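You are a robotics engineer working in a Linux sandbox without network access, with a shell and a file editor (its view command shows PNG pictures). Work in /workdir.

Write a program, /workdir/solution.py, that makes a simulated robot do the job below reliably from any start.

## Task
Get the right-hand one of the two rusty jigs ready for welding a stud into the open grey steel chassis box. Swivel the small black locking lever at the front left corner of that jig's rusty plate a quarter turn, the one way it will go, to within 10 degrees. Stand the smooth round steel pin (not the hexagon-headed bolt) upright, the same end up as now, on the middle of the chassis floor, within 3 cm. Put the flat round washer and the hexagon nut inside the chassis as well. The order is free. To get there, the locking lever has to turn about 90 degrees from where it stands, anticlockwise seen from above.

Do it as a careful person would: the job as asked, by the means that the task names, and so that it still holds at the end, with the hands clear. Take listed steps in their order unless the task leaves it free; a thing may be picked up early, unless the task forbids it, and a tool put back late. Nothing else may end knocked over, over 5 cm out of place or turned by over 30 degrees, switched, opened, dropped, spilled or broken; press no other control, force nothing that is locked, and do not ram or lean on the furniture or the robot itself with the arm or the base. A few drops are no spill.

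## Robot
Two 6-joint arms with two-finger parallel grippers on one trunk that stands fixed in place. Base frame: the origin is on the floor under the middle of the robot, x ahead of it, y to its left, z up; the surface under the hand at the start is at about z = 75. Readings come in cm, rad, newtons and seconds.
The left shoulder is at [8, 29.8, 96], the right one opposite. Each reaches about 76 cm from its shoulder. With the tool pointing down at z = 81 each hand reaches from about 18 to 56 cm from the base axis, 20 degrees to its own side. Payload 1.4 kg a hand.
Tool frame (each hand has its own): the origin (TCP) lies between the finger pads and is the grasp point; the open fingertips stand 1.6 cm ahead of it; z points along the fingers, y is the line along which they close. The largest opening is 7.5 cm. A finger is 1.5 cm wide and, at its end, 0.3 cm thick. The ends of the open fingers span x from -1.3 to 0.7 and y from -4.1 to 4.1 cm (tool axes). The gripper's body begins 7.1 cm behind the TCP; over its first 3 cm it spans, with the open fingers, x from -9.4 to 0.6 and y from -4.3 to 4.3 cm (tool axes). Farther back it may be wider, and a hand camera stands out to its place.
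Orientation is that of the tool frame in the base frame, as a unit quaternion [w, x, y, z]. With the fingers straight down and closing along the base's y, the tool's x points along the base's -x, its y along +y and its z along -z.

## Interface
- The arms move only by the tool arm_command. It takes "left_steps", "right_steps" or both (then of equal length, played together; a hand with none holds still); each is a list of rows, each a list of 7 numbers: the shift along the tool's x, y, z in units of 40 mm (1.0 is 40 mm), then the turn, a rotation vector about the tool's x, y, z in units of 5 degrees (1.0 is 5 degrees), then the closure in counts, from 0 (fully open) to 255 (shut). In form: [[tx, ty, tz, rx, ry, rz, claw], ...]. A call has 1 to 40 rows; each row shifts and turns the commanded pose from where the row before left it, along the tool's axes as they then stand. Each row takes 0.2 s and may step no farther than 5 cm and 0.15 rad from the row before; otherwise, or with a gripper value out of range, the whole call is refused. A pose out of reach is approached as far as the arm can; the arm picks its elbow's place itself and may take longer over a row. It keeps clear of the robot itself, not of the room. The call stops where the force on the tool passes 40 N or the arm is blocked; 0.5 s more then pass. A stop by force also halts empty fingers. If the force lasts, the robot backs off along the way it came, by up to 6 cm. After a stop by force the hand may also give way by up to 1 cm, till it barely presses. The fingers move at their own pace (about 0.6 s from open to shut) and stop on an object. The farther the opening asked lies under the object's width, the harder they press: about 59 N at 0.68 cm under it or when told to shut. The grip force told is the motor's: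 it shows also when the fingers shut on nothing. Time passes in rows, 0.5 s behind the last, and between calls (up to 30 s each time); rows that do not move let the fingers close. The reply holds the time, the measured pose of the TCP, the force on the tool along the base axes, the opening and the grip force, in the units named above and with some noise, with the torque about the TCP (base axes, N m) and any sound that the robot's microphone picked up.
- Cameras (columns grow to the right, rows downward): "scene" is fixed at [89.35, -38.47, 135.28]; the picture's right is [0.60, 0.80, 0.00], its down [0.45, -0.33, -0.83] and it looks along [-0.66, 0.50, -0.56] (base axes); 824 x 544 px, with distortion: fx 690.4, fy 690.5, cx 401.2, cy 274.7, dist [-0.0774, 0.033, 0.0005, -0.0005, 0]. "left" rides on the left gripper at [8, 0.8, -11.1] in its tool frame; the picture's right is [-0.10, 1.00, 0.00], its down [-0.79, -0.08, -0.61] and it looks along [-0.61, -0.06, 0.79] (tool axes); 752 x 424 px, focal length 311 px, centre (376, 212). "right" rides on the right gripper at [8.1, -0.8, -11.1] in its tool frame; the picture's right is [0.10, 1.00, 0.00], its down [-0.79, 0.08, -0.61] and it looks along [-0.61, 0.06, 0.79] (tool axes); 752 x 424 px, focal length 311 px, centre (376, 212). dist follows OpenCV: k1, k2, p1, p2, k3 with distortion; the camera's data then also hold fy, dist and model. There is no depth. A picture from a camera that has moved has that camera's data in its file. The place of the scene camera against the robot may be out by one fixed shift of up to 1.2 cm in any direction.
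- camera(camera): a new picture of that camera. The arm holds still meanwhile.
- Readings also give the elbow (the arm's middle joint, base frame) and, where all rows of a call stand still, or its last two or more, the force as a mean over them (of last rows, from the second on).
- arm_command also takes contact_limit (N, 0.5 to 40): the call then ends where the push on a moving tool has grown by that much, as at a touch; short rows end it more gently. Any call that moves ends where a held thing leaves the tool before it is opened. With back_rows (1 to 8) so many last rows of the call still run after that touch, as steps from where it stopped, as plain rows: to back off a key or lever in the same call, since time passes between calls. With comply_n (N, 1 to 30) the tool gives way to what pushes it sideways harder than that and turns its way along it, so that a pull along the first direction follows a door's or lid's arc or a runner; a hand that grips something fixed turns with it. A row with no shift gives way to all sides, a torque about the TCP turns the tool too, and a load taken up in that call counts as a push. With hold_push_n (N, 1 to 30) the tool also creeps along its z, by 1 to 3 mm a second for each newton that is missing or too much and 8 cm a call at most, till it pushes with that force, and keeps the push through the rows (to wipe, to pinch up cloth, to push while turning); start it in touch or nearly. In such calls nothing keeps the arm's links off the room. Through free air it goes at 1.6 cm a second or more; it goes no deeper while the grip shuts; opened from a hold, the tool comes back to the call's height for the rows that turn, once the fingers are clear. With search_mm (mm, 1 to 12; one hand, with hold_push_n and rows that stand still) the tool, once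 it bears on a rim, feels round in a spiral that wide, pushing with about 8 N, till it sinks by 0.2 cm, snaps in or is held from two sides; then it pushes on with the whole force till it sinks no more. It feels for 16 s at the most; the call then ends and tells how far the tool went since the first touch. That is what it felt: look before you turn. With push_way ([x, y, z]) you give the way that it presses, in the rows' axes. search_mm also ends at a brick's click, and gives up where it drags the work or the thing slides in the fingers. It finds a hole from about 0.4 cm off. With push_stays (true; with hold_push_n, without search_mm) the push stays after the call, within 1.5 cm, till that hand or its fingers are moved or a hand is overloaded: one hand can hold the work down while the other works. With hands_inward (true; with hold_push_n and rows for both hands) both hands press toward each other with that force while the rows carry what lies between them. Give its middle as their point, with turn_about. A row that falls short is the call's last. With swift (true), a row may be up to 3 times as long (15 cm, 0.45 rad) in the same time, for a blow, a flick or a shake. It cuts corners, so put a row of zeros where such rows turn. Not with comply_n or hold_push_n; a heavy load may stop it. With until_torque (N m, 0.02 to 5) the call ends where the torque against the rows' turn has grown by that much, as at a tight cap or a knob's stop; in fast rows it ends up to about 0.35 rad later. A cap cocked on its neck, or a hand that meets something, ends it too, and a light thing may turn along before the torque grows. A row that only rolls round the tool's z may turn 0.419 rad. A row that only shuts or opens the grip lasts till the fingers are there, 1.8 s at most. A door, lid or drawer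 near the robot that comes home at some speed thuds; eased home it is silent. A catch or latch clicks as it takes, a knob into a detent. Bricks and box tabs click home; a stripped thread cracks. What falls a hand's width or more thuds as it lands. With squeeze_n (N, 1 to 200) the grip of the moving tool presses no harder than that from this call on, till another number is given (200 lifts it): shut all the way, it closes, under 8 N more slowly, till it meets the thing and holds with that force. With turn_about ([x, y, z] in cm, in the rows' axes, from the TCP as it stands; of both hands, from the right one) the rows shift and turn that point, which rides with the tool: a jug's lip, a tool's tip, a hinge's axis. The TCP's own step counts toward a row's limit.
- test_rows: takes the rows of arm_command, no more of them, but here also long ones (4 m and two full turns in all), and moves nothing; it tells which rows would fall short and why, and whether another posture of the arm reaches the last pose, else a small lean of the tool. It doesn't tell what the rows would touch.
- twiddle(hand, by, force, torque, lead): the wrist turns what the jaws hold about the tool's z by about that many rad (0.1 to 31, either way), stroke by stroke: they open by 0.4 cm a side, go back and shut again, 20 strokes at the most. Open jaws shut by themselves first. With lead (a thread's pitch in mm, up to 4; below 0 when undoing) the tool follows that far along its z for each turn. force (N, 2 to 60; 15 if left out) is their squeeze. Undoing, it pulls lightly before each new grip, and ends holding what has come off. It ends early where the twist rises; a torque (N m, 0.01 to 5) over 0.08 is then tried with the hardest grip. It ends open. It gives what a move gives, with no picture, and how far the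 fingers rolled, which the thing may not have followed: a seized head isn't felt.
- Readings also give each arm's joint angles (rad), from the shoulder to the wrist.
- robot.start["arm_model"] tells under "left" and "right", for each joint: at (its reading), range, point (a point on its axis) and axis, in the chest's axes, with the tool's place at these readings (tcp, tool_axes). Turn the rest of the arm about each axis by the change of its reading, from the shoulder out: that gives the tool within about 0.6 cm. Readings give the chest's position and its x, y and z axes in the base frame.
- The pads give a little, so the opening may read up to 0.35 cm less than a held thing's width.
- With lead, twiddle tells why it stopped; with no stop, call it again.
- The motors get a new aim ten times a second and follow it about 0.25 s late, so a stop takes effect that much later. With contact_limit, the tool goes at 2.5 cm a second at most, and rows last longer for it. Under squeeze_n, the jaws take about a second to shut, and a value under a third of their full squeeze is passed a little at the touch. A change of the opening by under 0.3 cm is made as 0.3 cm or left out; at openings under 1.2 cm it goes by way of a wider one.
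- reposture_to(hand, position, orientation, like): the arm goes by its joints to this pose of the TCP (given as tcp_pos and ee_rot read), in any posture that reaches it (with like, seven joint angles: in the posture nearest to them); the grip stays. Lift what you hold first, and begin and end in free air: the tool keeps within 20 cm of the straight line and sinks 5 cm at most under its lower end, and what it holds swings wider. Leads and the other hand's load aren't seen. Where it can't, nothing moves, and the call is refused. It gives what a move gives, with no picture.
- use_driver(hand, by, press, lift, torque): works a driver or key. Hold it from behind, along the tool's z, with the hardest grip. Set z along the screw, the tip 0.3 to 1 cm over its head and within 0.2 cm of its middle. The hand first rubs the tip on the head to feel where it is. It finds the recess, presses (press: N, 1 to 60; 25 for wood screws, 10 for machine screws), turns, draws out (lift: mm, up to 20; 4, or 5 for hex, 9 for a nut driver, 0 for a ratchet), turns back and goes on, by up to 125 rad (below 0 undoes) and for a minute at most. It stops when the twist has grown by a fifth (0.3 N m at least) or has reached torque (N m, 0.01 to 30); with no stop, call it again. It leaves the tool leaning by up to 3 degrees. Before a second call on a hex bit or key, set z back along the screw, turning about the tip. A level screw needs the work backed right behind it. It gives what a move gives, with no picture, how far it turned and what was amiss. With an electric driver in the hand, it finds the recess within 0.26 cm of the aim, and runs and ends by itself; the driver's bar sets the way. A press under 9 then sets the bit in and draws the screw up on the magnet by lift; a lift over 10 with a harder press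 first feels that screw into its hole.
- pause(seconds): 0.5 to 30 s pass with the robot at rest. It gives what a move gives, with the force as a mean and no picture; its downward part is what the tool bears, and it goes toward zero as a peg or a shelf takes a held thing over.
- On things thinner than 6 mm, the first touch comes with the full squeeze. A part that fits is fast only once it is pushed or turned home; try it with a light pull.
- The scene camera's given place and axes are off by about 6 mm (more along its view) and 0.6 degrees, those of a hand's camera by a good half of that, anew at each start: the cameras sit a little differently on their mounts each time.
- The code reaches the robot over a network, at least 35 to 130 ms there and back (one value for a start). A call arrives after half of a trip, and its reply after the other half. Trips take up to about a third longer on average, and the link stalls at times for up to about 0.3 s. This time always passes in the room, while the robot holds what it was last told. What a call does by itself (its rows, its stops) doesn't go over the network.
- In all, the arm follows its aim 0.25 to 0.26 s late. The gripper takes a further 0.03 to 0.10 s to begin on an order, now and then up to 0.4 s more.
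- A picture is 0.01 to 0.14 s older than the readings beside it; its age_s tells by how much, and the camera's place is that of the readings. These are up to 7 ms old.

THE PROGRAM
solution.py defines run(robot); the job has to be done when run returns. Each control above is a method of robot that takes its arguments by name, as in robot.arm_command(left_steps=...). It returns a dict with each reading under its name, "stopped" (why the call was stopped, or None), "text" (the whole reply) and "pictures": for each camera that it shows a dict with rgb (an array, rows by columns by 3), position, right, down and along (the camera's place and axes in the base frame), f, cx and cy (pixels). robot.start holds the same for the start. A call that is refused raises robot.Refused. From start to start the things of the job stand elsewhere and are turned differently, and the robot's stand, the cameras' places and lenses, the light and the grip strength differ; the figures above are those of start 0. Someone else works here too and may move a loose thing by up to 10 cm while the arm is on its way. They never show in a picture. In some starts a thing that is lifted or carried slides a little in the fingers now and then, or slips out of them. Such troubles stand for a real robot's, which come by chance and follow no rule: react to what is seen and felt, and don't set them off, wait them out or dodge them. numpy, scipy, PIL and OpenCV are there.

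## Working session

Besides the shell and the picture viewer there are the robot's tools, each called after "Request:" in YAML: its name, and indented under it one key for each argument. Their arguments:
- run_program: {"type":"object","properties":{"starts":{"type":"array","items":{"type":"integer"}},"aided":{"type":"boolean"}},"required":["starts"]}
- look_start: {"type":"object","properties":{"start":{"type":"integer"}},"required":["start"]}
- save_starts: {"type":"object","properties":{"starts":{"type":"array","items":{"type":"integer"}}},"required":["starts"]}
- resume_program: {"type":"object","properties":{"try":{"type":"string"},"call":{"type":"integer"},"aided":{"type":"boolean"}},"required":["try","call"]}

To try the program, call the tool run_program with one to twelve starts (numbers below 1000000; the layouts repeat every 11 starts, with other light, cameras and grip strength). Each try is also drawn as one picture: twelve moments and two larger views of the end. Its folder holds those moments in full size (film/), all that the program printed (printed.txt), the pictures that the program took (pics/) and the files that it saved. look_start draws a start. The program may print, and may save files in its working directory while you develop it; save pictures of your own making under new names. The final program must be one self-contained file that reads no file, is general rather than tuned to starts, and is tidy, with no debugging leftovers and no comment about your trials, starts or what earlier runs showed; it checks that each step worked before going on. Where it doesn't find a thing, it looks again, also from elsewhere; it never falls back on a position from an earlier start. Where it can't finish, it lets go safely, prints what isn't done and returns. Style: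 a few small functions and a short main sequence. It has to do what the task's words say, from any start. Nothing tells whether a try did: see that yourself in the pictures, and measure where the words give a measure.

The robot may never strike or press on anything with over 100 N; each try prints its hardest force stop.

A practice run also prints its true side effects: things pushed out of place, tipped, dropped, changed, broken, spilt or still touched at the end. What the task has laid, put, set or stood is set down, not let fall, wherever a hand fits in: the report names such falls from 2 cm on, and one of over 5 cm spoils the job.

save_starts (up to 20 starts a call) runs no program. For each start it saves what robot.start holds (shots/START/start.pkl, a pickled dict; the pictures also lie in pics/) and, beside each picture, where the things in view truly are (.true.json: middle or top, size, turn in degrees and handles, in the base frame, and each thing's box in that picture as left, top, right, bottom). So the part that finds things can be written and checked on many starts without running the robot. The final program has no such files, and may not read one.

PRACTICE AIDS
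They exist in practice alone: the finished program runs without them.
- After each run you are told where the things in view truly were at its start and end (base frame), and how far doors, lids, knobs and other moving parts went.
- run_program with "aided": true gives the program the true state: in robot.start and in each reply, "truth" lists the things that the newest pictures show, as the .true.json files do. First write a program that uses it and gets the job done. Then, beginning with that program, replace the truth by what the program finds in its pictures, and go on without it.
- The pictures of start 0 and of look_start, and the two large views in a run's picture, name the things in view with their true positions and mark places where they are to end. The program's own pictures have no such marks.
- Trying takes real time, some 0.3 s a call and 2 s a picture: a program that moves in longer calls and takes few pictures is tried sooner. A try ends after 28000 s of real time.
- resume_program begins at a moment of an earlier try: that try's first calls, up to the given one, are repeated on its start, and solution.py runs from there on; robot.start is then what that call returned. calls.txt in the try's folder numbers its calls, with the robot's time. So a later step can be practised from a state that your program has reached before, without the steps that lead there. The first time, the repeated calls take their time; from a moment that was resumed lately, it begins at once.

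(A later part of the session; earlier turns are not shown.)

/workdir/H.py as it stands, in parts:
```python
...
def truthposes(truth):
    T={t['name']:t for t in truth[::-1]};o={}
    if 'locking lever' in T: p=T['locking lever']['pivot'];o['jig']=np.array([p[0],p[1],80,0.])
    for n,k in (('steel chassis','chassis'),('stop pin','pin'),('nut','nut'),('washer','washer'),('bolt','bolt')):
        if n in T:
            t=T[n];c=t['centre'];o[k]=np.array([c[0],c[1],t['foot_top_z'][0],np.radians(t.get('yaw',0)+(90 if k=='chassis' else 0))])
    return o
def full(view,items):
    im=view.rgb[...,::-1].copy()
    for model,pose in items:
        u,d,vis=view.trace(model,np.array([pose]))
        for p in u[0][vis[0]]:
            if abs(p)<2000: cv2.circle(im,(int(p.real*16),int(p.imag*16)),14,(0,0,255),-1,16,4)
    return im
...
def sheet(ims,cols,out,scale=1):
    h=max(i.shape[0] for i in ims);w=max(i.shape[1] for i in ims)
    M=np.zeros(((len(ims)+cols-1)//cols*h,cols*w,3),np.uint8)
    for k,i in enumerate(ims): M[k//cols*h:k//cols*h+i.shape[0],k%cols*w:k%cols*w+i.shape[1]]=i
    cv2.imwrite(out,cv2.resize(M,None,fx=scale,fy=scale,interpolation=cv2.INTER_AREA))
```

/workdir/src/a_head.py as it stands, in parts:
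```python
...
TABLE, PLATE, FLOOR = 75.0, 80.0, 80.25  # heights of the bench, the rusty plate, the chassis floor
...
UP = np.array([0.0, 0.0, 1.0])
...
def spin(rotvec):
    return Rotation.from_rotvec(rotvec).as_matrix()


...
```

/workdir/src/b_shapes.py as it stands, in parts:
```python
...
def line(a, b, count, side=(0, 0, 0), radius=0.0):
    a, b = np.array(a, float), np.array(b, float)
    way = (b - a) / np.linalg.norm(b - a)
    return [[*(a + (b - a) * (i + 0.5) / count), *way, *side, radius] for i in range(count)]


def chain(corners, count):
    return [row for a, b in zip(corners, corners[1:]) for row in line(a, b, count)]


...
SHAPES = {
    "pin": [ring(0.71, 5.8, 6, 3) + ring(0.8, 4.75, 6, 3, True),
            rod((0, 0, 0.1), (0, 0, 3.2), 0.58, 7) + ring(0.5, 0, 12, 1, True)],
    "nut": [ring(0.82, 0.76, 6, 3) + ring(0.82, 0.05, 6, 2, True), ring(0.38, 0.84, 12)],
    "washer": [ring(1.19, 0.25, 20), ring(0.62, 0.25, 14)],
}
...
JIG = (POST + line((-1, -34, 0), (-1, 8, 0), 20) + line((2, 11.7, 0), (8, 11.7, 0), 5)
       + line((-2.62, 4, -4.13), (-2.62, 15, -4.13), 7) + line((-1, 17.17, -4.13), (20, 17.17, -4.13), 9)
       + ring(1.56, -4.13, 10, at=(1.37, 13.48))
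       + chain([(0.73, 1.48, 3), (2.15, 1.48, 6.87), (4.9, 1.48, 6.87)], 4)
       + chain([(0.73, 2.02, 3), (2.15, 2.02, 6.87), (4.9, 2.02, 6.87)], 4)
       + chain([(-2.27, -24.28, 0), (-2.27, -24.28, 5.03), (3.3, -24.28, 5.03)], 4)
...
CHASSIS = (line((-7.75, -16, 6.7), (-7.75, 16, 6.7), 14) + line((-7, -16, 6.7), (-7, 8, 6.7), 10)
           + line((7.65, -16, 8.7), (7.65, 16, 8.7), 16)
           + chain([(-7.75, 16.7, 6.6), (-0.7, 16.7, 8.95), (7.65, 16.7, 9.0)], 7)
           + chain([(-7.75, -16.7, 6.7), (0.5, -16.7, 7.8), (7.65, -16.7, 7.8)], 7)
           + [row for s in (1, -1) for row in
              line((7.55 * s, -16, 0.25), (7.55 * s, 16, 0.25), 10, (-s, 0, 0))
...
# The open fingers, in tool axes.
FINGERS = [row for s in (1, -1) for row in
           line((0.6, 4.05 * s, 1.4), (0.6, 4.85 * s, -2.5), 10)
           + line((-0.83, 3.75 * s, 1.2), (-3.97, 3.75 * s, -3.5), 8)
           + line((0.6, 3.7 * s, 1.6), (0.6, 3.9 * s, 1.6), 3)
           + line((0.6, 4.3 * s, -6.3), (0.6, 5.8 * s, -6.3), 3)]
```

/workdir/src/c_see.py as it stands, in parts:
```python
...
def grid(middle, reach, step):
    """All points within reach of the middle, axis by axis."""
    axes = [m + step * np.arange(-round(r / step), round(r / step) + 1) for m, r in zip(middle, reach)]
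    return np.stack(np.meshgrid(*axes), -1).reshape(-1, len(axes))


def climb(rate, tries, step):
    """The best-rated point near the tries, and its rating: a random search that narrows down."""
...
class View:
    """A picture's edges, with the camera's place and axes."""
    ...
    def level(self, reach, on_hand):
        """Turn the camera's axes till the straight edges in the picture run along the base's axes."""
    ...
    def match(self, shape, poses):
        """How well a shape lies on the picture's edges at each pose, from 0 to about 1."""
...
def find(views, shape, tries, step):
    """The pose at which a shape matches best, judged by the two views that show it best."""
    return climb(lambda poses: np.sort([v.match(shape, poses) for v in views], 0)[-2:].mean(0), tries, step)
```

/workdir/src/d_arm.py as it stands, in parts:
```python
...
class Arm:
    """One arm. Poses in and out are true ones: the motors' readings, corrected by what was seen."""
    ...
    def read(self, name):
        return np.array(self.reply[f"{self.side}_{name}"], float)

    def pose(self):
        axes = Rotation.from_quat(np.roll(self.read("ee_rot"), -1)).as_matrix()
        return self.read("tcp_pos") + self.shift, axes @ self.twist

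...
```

View /workdir/v/m.png

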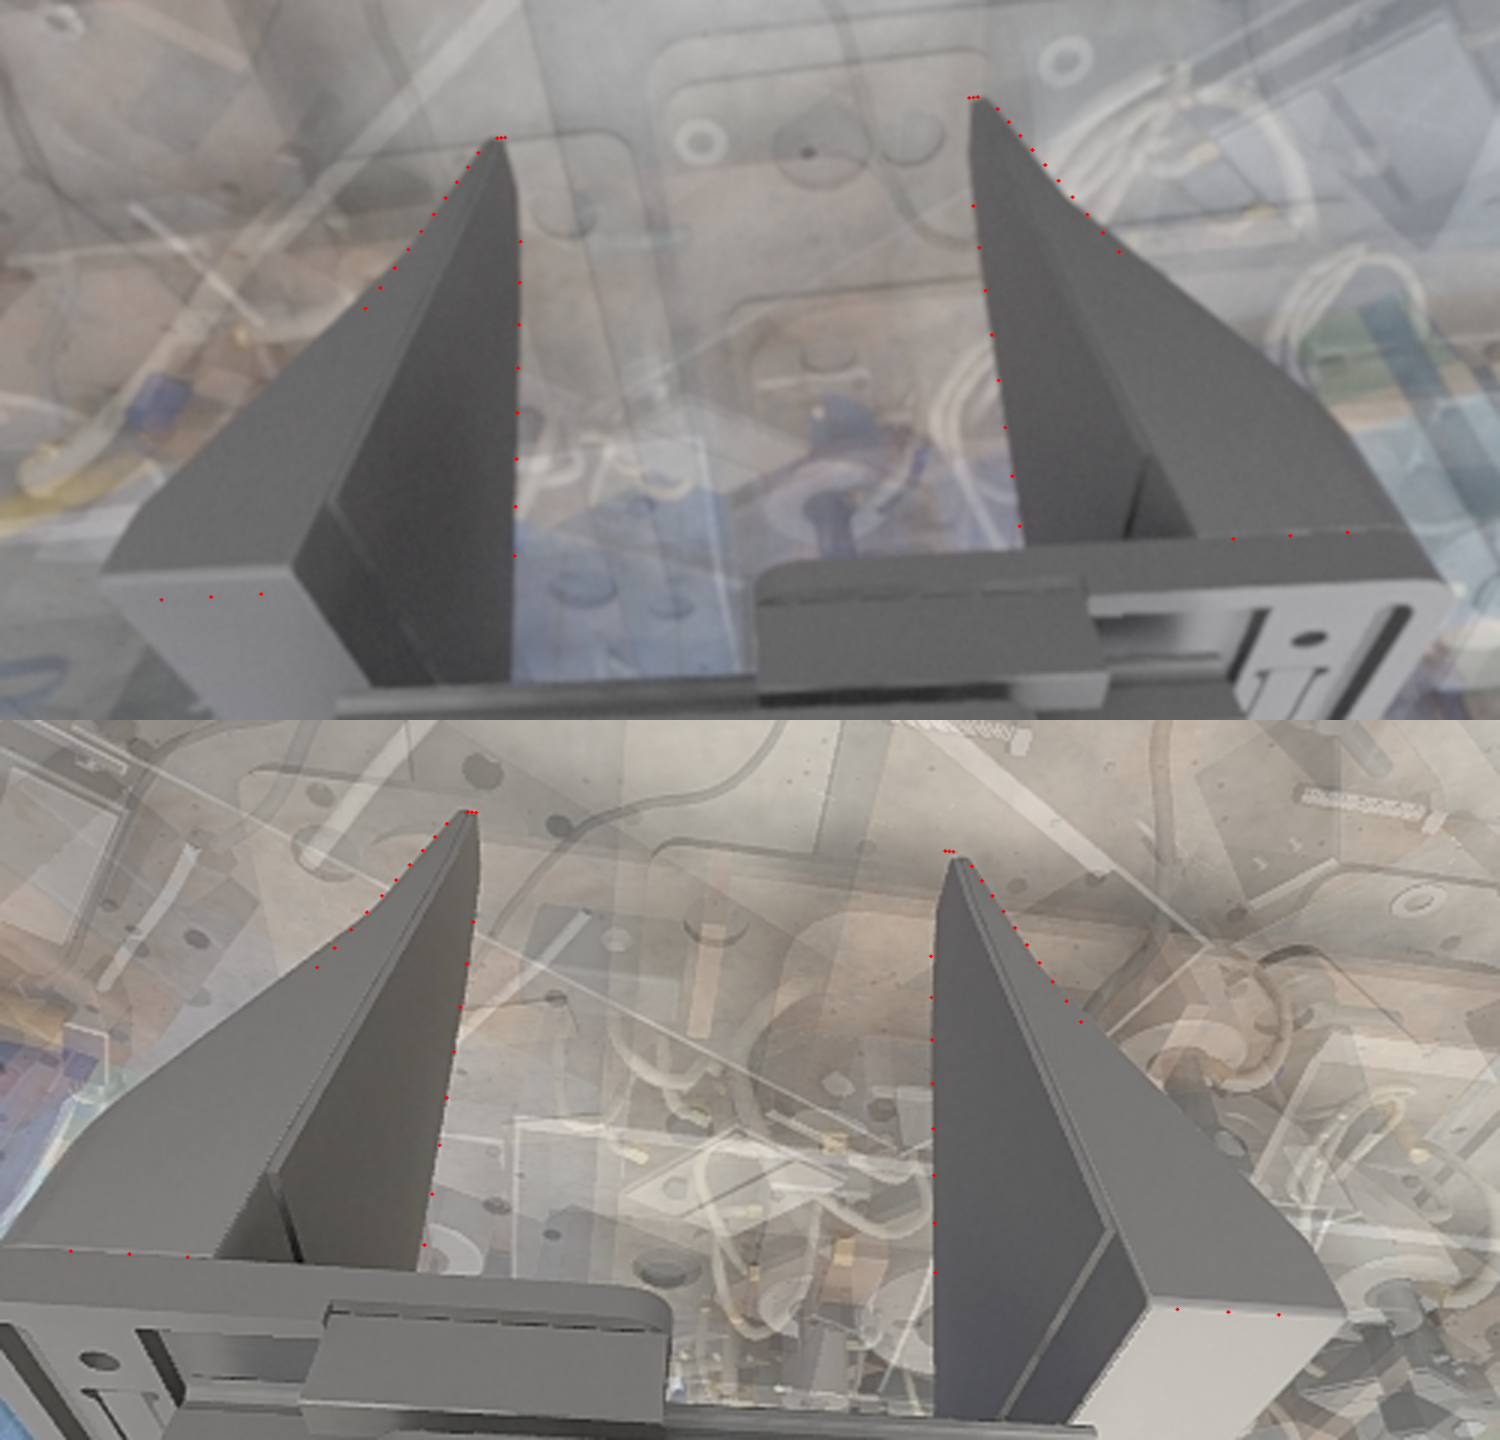

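```bash
cd /workdir && cat > t14.py <<'E'
from H import *
class R: pass
V=[]
for n in range(20):
    try: st=pickle.load(open(f'shots/{n}/start.pkl','rb'))
    except Exception: continue
    r=R();r.start=st
    for side in('left','right'):
        a=Arm(r,side);v=View(st['pictures'][side]);v.place,v.axes=a.eye,a.eye_axes;V.append(v)
def mk(p):
    y0,y1,z1,y2,z2,xa,xb,zb,yt,yi=p
    return np.float32([row for s in(1,-1) for row in chain([(.6,y0*s,1.5),(.6,y1*s,z1),(.6,y2*s,z2)],7)+line((xa,3.75*s,1.2),(xb,3.75*s,-3.3),12)
       +line((.6,(yt-.1)*s,1.6),(.6,(yt+.1)*s,1.6),2)+line((.6,4.3*s,zb),(.6,5.8*s,zb),3)+line((.6,yi*s,1),(.6,yi*s,-5),4)])
p=np.array([4.05,4.55,-1.4,5.8,-4.5,-.83,-3.85,-6.3,3.85,3.75])
for it in range(5):
    m=mk(p);F=[climb(lambda q:v.match([m],q),grid((0,0,0,0),(.9,.9,1.2,0),.15),(.1,.1,.1,0)) for v in V]
    D=np.array([f[0] for f in F]);print(p,'mean',D.mean(0),'sd',D.std(0),np.mean([f[1] for f in F]),min(f[1] for f in F))
    for k in range(len(p)):
        vals=p[k]+np.linspace(-.2,.2,21);sc=[]
        for x in vals:
            p[k]=x;m=mk(p);sc.append(np.mean([v.match([m],d[None])[0] for v,d in zip(V,D)]))
        p[k]=vals[np.argmax(sc)]
print(p)
sheet([full(v,[(mk(p),d)])[140:360,130:630] for v,d in list(zip(V,D))[:18]],3,'v/m.png')
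E
python3 t14.py
```

```text
[ 4.05  4.55 -1.4   5.8  -4.5  -0.83 -3.85 -6.3   3.85  3.75] mean [-0.07 -0.03  0.16  0.  ] sd [0.24 0.23 0.39 0.  ] 0.6704090799604144 0.53536867414202
[ 3.99  4.55 -1.4   5.84 -4.46 -0.81 -3.85 -6.3   3.95  3.95] mean [-0.07 -0.03  0.14  0.  ] sd [0.23 0.23 0.39 0.  ] 0.7244659287588937 0.5707541329520089
[ 3.99  4.55 -1.4   5.84 -4.44 -0.81 -3.85 -6.3   3.95  4.01] mean [-0.07 -0.03  0.11  0.  ] sd [0.23 0.23 0.39 0.  ] 0.7296086175101144 0.5636045728410993
[ 4.01  4.55 -1.4   5.84 -4.44 -0.85 -3.87 -6.3   3.95  4.01] mean [-0.07 -0.03  0.1   0.  ] sd [0.23 0.22 0.4  0.  ] 0.7332639330909366 0.5781393868582589
[ 4.01  4.55 -1.4   5.86 -4.44 -0.85 -3.87 -6.3   3.95  4.01] mean [-0.07 -0.03  0.1   0.  ] sd [0.23 0.22 0.39 0.  ] 0.7356814899141827 0.5784436907087054
[ 4.01  4.55 -1.38  5.86 -4.44 -0.85 -3.87 -6.3   3.95  4.01]
```

```bash
cd /workdir && python3 - <<'E'
s=open('src/b_shapes.py').read()
i=s.index('FINGERS =')
s=s[:i]+'''FINGERS = [row for s in (1, -1) for row in
           chain([(0.6, 4.01 * s, 1.5), (0.6, 4.55 * s, -1.4), (0.6, 5.86 * s, -4.45)], 7)
           + line((-0.85, 3.75 * s, 1.2), (-3.87, 3.75 * s, -3.3), 12) + line((0.6, 4 * s, 1), (0.6, 4 * s, -5), 4)
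           + line((0.6, 3.85 * s, 1.6), (0.6, 4.05 * s, 1.6), 2) + line((0.6, 4.3 * s, -6.3), (0.6, 5.8 * s, -6.3), 3)]


'''
open('src/b_shapes.py','w').write(s)
E
cat > t15.py <<'E'
from H import *
class R: pass
ims=[]
def ground(xy,jig,ch):
    x,y=(xy-jig[:2]).T;c=(xy-ch[:2])@spin(UP*ch[3])[:2,:2]
    return np.select([(abs(c)<(7.7,16.7)).all(1),(x>-1)&(y>-38)&(y<11.7),(x>-2.6)&(y>2.7)&(y<17.2)],[FLOOR,PLATE,75.87],TABLE)
for n in (1,4,7,8,9):
    st,P,J=pickle.load(open(f'runs/004_start{n}/log.pkl','rb'));r=R();r.start=st;T=truthposes(st['truth'])
    A={s:Arm(r,s) for s in('left','right')};V=[];S=[]
    t0=time.time()
    for i in (1,2,4,6):
        cam,pic,rep=P[i];v=View(pic)
        if rep: a=A[cam];a.reply=rep;tcp,ax=a.pose();print('creep',v.place-tcp-ax@a.eye,Rotation.from_matrix(v.axes@(ax@a.eye_axes).T).as_rotvec(degrees=True),end=' ')
        v.level(.1 if rep else .04,bool(rep));V.append(v)
        j,s=find([v],[JIG],grid((35,8,PLATE,0),(15,22,1,0),.5),(.3,.3,.3,0));S.append(j);print(cam,j-T['jig'],round(s,2))
    jig=np.median(S,0);jig[2]=PLATE
    for v in V:
        j,s=find([v],[JIG],grid(jig,(3,3,3,0),.3),(.2,.2,.2,0));v.place+=(jig-j)[:3]
    d=jig-T['jig'];print('t',time.time()-t0)
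    tr=np.concatenate([grid((jig[0]+16,jig[1]-13,PLATE,y),(9,9,0,0),.5) for y in np.arange(-.6,.61,.05)])
    ch,s=find(V,[CHASSIS],tr,(.3,.3,0,.02));print(n,'chassis',ch-T['chassis']-d,round(s,2),time.time()-t0)
    g=grid((jig[0]+8,jig[1]-3,0,0),(19,42,0,0),.3);g[:,2]=ground(g[:,:2],jig,ch);g[:,3]=np.random.default_rng(0).uniform(0,1.05,len(g))
    for k in SHAPES:
        p,s=find(V,SHAPES[k],g,(.15,.15,.05,.3))
        p2,s2=find(V,SHAPES[k],g[np.linalg.norm(g[:,:2]-p[:2],axis=1)>2],(.15,.15,.05,.3))
        e=p-T[k]-d;e[3]=(np.degrees(e[3])+30)%60-30
        print(n,k,e,round(s,2),np.array([v.match(SHAPES[k],p[None])[0] for v in V]),'2nd',p2-jig,round(s2,2),np.array([v.match(SHAPES[k],p2[None])[0] for v in V]),'t %.0f'%(time.time()-t0))
E
python3 t15.py
```

```text
creep [ 0.   -0.01 -0.01] [-0.04  0.06 -0.03] left [-0.43 -0.64 -0.15  0.  ] 0.66
creep [ 0.01 -0.    0.  ] [-0.08  0.07  0.05] left [-0.48 -0.1  -0.89  0.  ] 0.58
creep [-0.02 -0.06  0.02] [ 0.09 -0.    0.11] right [ 0.49 -0.47  0.23  0.  ] 0.77
scene [ 1.08 -0.44  0.78  0.  ] 0.49
t 3.3365468978881836
1 chassis [ 0.02 -0.02  0.   -0.  ] 0.64 4.6650989055633545
1 pin [ 0.    0.   -0.01 -1.1 ] 0.69 [0.5  0.4  0.88 0.38] 2nd [  3.75 -30.3    0.19   0.37] 0.29 [0.06 0.01 0.27 0.31] t 6
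1 nut [-0.03  0.03  0.09 -0.8 ] 0.66 [0.52 0.58 0.74 0.45] 2nd [-1.68 20.19 -4.88  0.3 ] 0.48 [0.47 0.48 0.1  0.04] t 7
1 washer [ 0.08 -0.02 -0.1   0.14] 0.88 [0.87 0.88 0.37 0.53] 2nd [ -8.37 -20.31  -5.07   0.48] 0.37 [0.35 0.05 0.38 0.02] t 9
creep [-0.    0.01  0.02] [-0.11  0.05 -0.1 ] left [-0.35 -0.06  1.19  0.  ] 0.63
creep [-0.02 -0.02  0.04] [-0.    0.06  0.01] left [-0.4  -0.3   1.18  0.  ] 0.6
creep [-0.02  0.01 -0.01] [ 0.06 -0.01  0.01] right [-1.19  1.44 -0.68  0.  ] 0.64
scene [ 1.27 -0.42  0.66  0.  ] 0.47
t 3.012242555618286
4 chassis [-0.09  0.13  0.   -0.  ] 0.57 4.280555725097656
4 pin [-0.08  0.02  0.09 -4.95] 0.61 [0.43 0.3  0.8  0.17] 2nd [  9.15 -15.14   0.32   0.19] 0.27 [0.26 0.13 0.27 0.03] t 6
4 nut [ 0.01  0.03  0.1  -1.67] 0.71 [0.71 0.6  0.7  0.6 ] 2nd [-5.46 11.79 -5.23  0.76] 0.46 [0.28 0.44 0.25 0.48] t 7
4 washer [-0.02  0.05  0.08 11.95] 0.92 [0.76 0.9  0.94 0.84] 2nd [-9.72  7.3  -4.83 -0.15] 0.42 [0.45 0.39 0.04 0.24] t 8
creep [ 0.02 -0.01  0.05] [-0.03  0.12  0.07] left [ 0.09 -0.65 -0.19  0.  ] 0.61
creep [0.02 0.04 0.01] [-0.06  0.03  0.03] left [ 0.13 -0.85  0.41  0.  ] 0.62
creep [ 0.01 -0.01 -0.  ] [-0.06 -0.02  0.06] right [-0.18  0.15 -0.1   0.  ] 0.64
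scene [1.53 0.54 1.79 0.  ] 0.51
t 2.606868267059326
7 chassis [-0.01  0.08  0.    0.01] 0.57 4.061853647232056
7 pin [-0.09  0.02  0.12 -1.53] 0.45 [0.37 0.43 0.47 0.32] 2nd [ 18.79 -36.8    0.1   -0.2 ] 0.31 [0.4  0.21 0.02 0.04] t 6
7 nut [-0.   -0.01  0.07 -5.42] 0.69 [0.59 0.41 0.71 0.66] 2nd [-8.68 17.89 -4.92  0.31] 0.46 [0.45 0.47 0.06 0.04] t 7
7 washer [-0.01 -0.03  0.08 20.09] 0.92 [0.93 0.9  0.86 0.91] 2nd [-5.28 -2.5  -5.03  1.26] 0.41 [0.43 0.14 0.05 0.39] t 9
creep [-0.   -0.01 -0.03] [ 0.03 -0.13  0.08] left [-0.25 -0.43  0.27  0.  ] 0.63
creep [-0.05  0.01 -0.05] [ 0.02 -0.13  0.02] left [-0.17 -0.48  0.61  0.  ] 0.62
creep [-0.02 -0.01  0.01] [-0.13  0.04  0.11] right [ 0.26 -0.32  0.13  0.  ] 0.72
scene [-0.06  0.12  0.72  0.  ] 0.46
t 2.7480006217956543
8 chassis [-0.03  0.08  0.    0.  ] 0.6 4.047741174697876
8 pin [-0.04 -0.   -0.01  1.56] 0.73 [0.84 0.46 0.58 0.62] 2nd [ 23.51 -31.06   0.09  -0.15] 0.28 [0.04 0.07 0.36 0.2 ] t 6
8 nut [-0.02 -0.01  0.08  1.28] 0.74 [0.75 0.68 0.73 0.61] 2nd [ 2.59 21.19 -4.84 -0.15] 0.47 [0.46 0.49 0.11 0.1 ] t 7
8 washer [-0.05 -0.04 -0.01 18.27] 0.9 [0.82 0.88 0.49 0.91] 2nd [-9.22 11.46 -4.79  0.64] 0.42 [0.44 0.39 0.05 0.27] t 8
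creep [-0.   -0.02 -0.  ] [ 0.06 -0.09  0.01] left [ 0.22 -0.82  0.9   0.  ] 0.68
creep [0.01 0.02 0.04] [-0.07 -0.04 -0.01] left [ 0.29 -0.66  0.61  0.  ] 0.62
creep [ 0.02 -0.02 -0.02] [ 0.03 -0.08 -0.01] right [-0.04 -0.56  0.51  0.  ] 0.69
scene [0.59 0.44 0.97 0.  ] 0.56
t 3.0782227516174316
9 chassis [-0.05  0.12  0.   -0.  ] 0.64 4.4912192821502686
9 pin [0.1  0.05 0.07 3.05] 0.56 [0.57 0.06 0.27 0.56] 2nd [  9.48 -18.32   0.14  -0.22] 0.33 [0.23 0.43 0.03 0.03] t 6
9 nut [ 0.01 -0.01  0.07 -1.41] 0.75 [0.74 0.63 0.76 0.55] 2nd [ 2.74 22.63 -5.1   0.92] 0.44 [0.43 0.06 0.34 0.45] t 7
9 washer [ 0.02 -0.03  0.02  6.99] 0.87 [0.87 0.86 0.52 0.83] 2nd [22.25 13.21 -4.16  0.76] 0.41 [0.44 0.38 0.01 0.07] t 8
```

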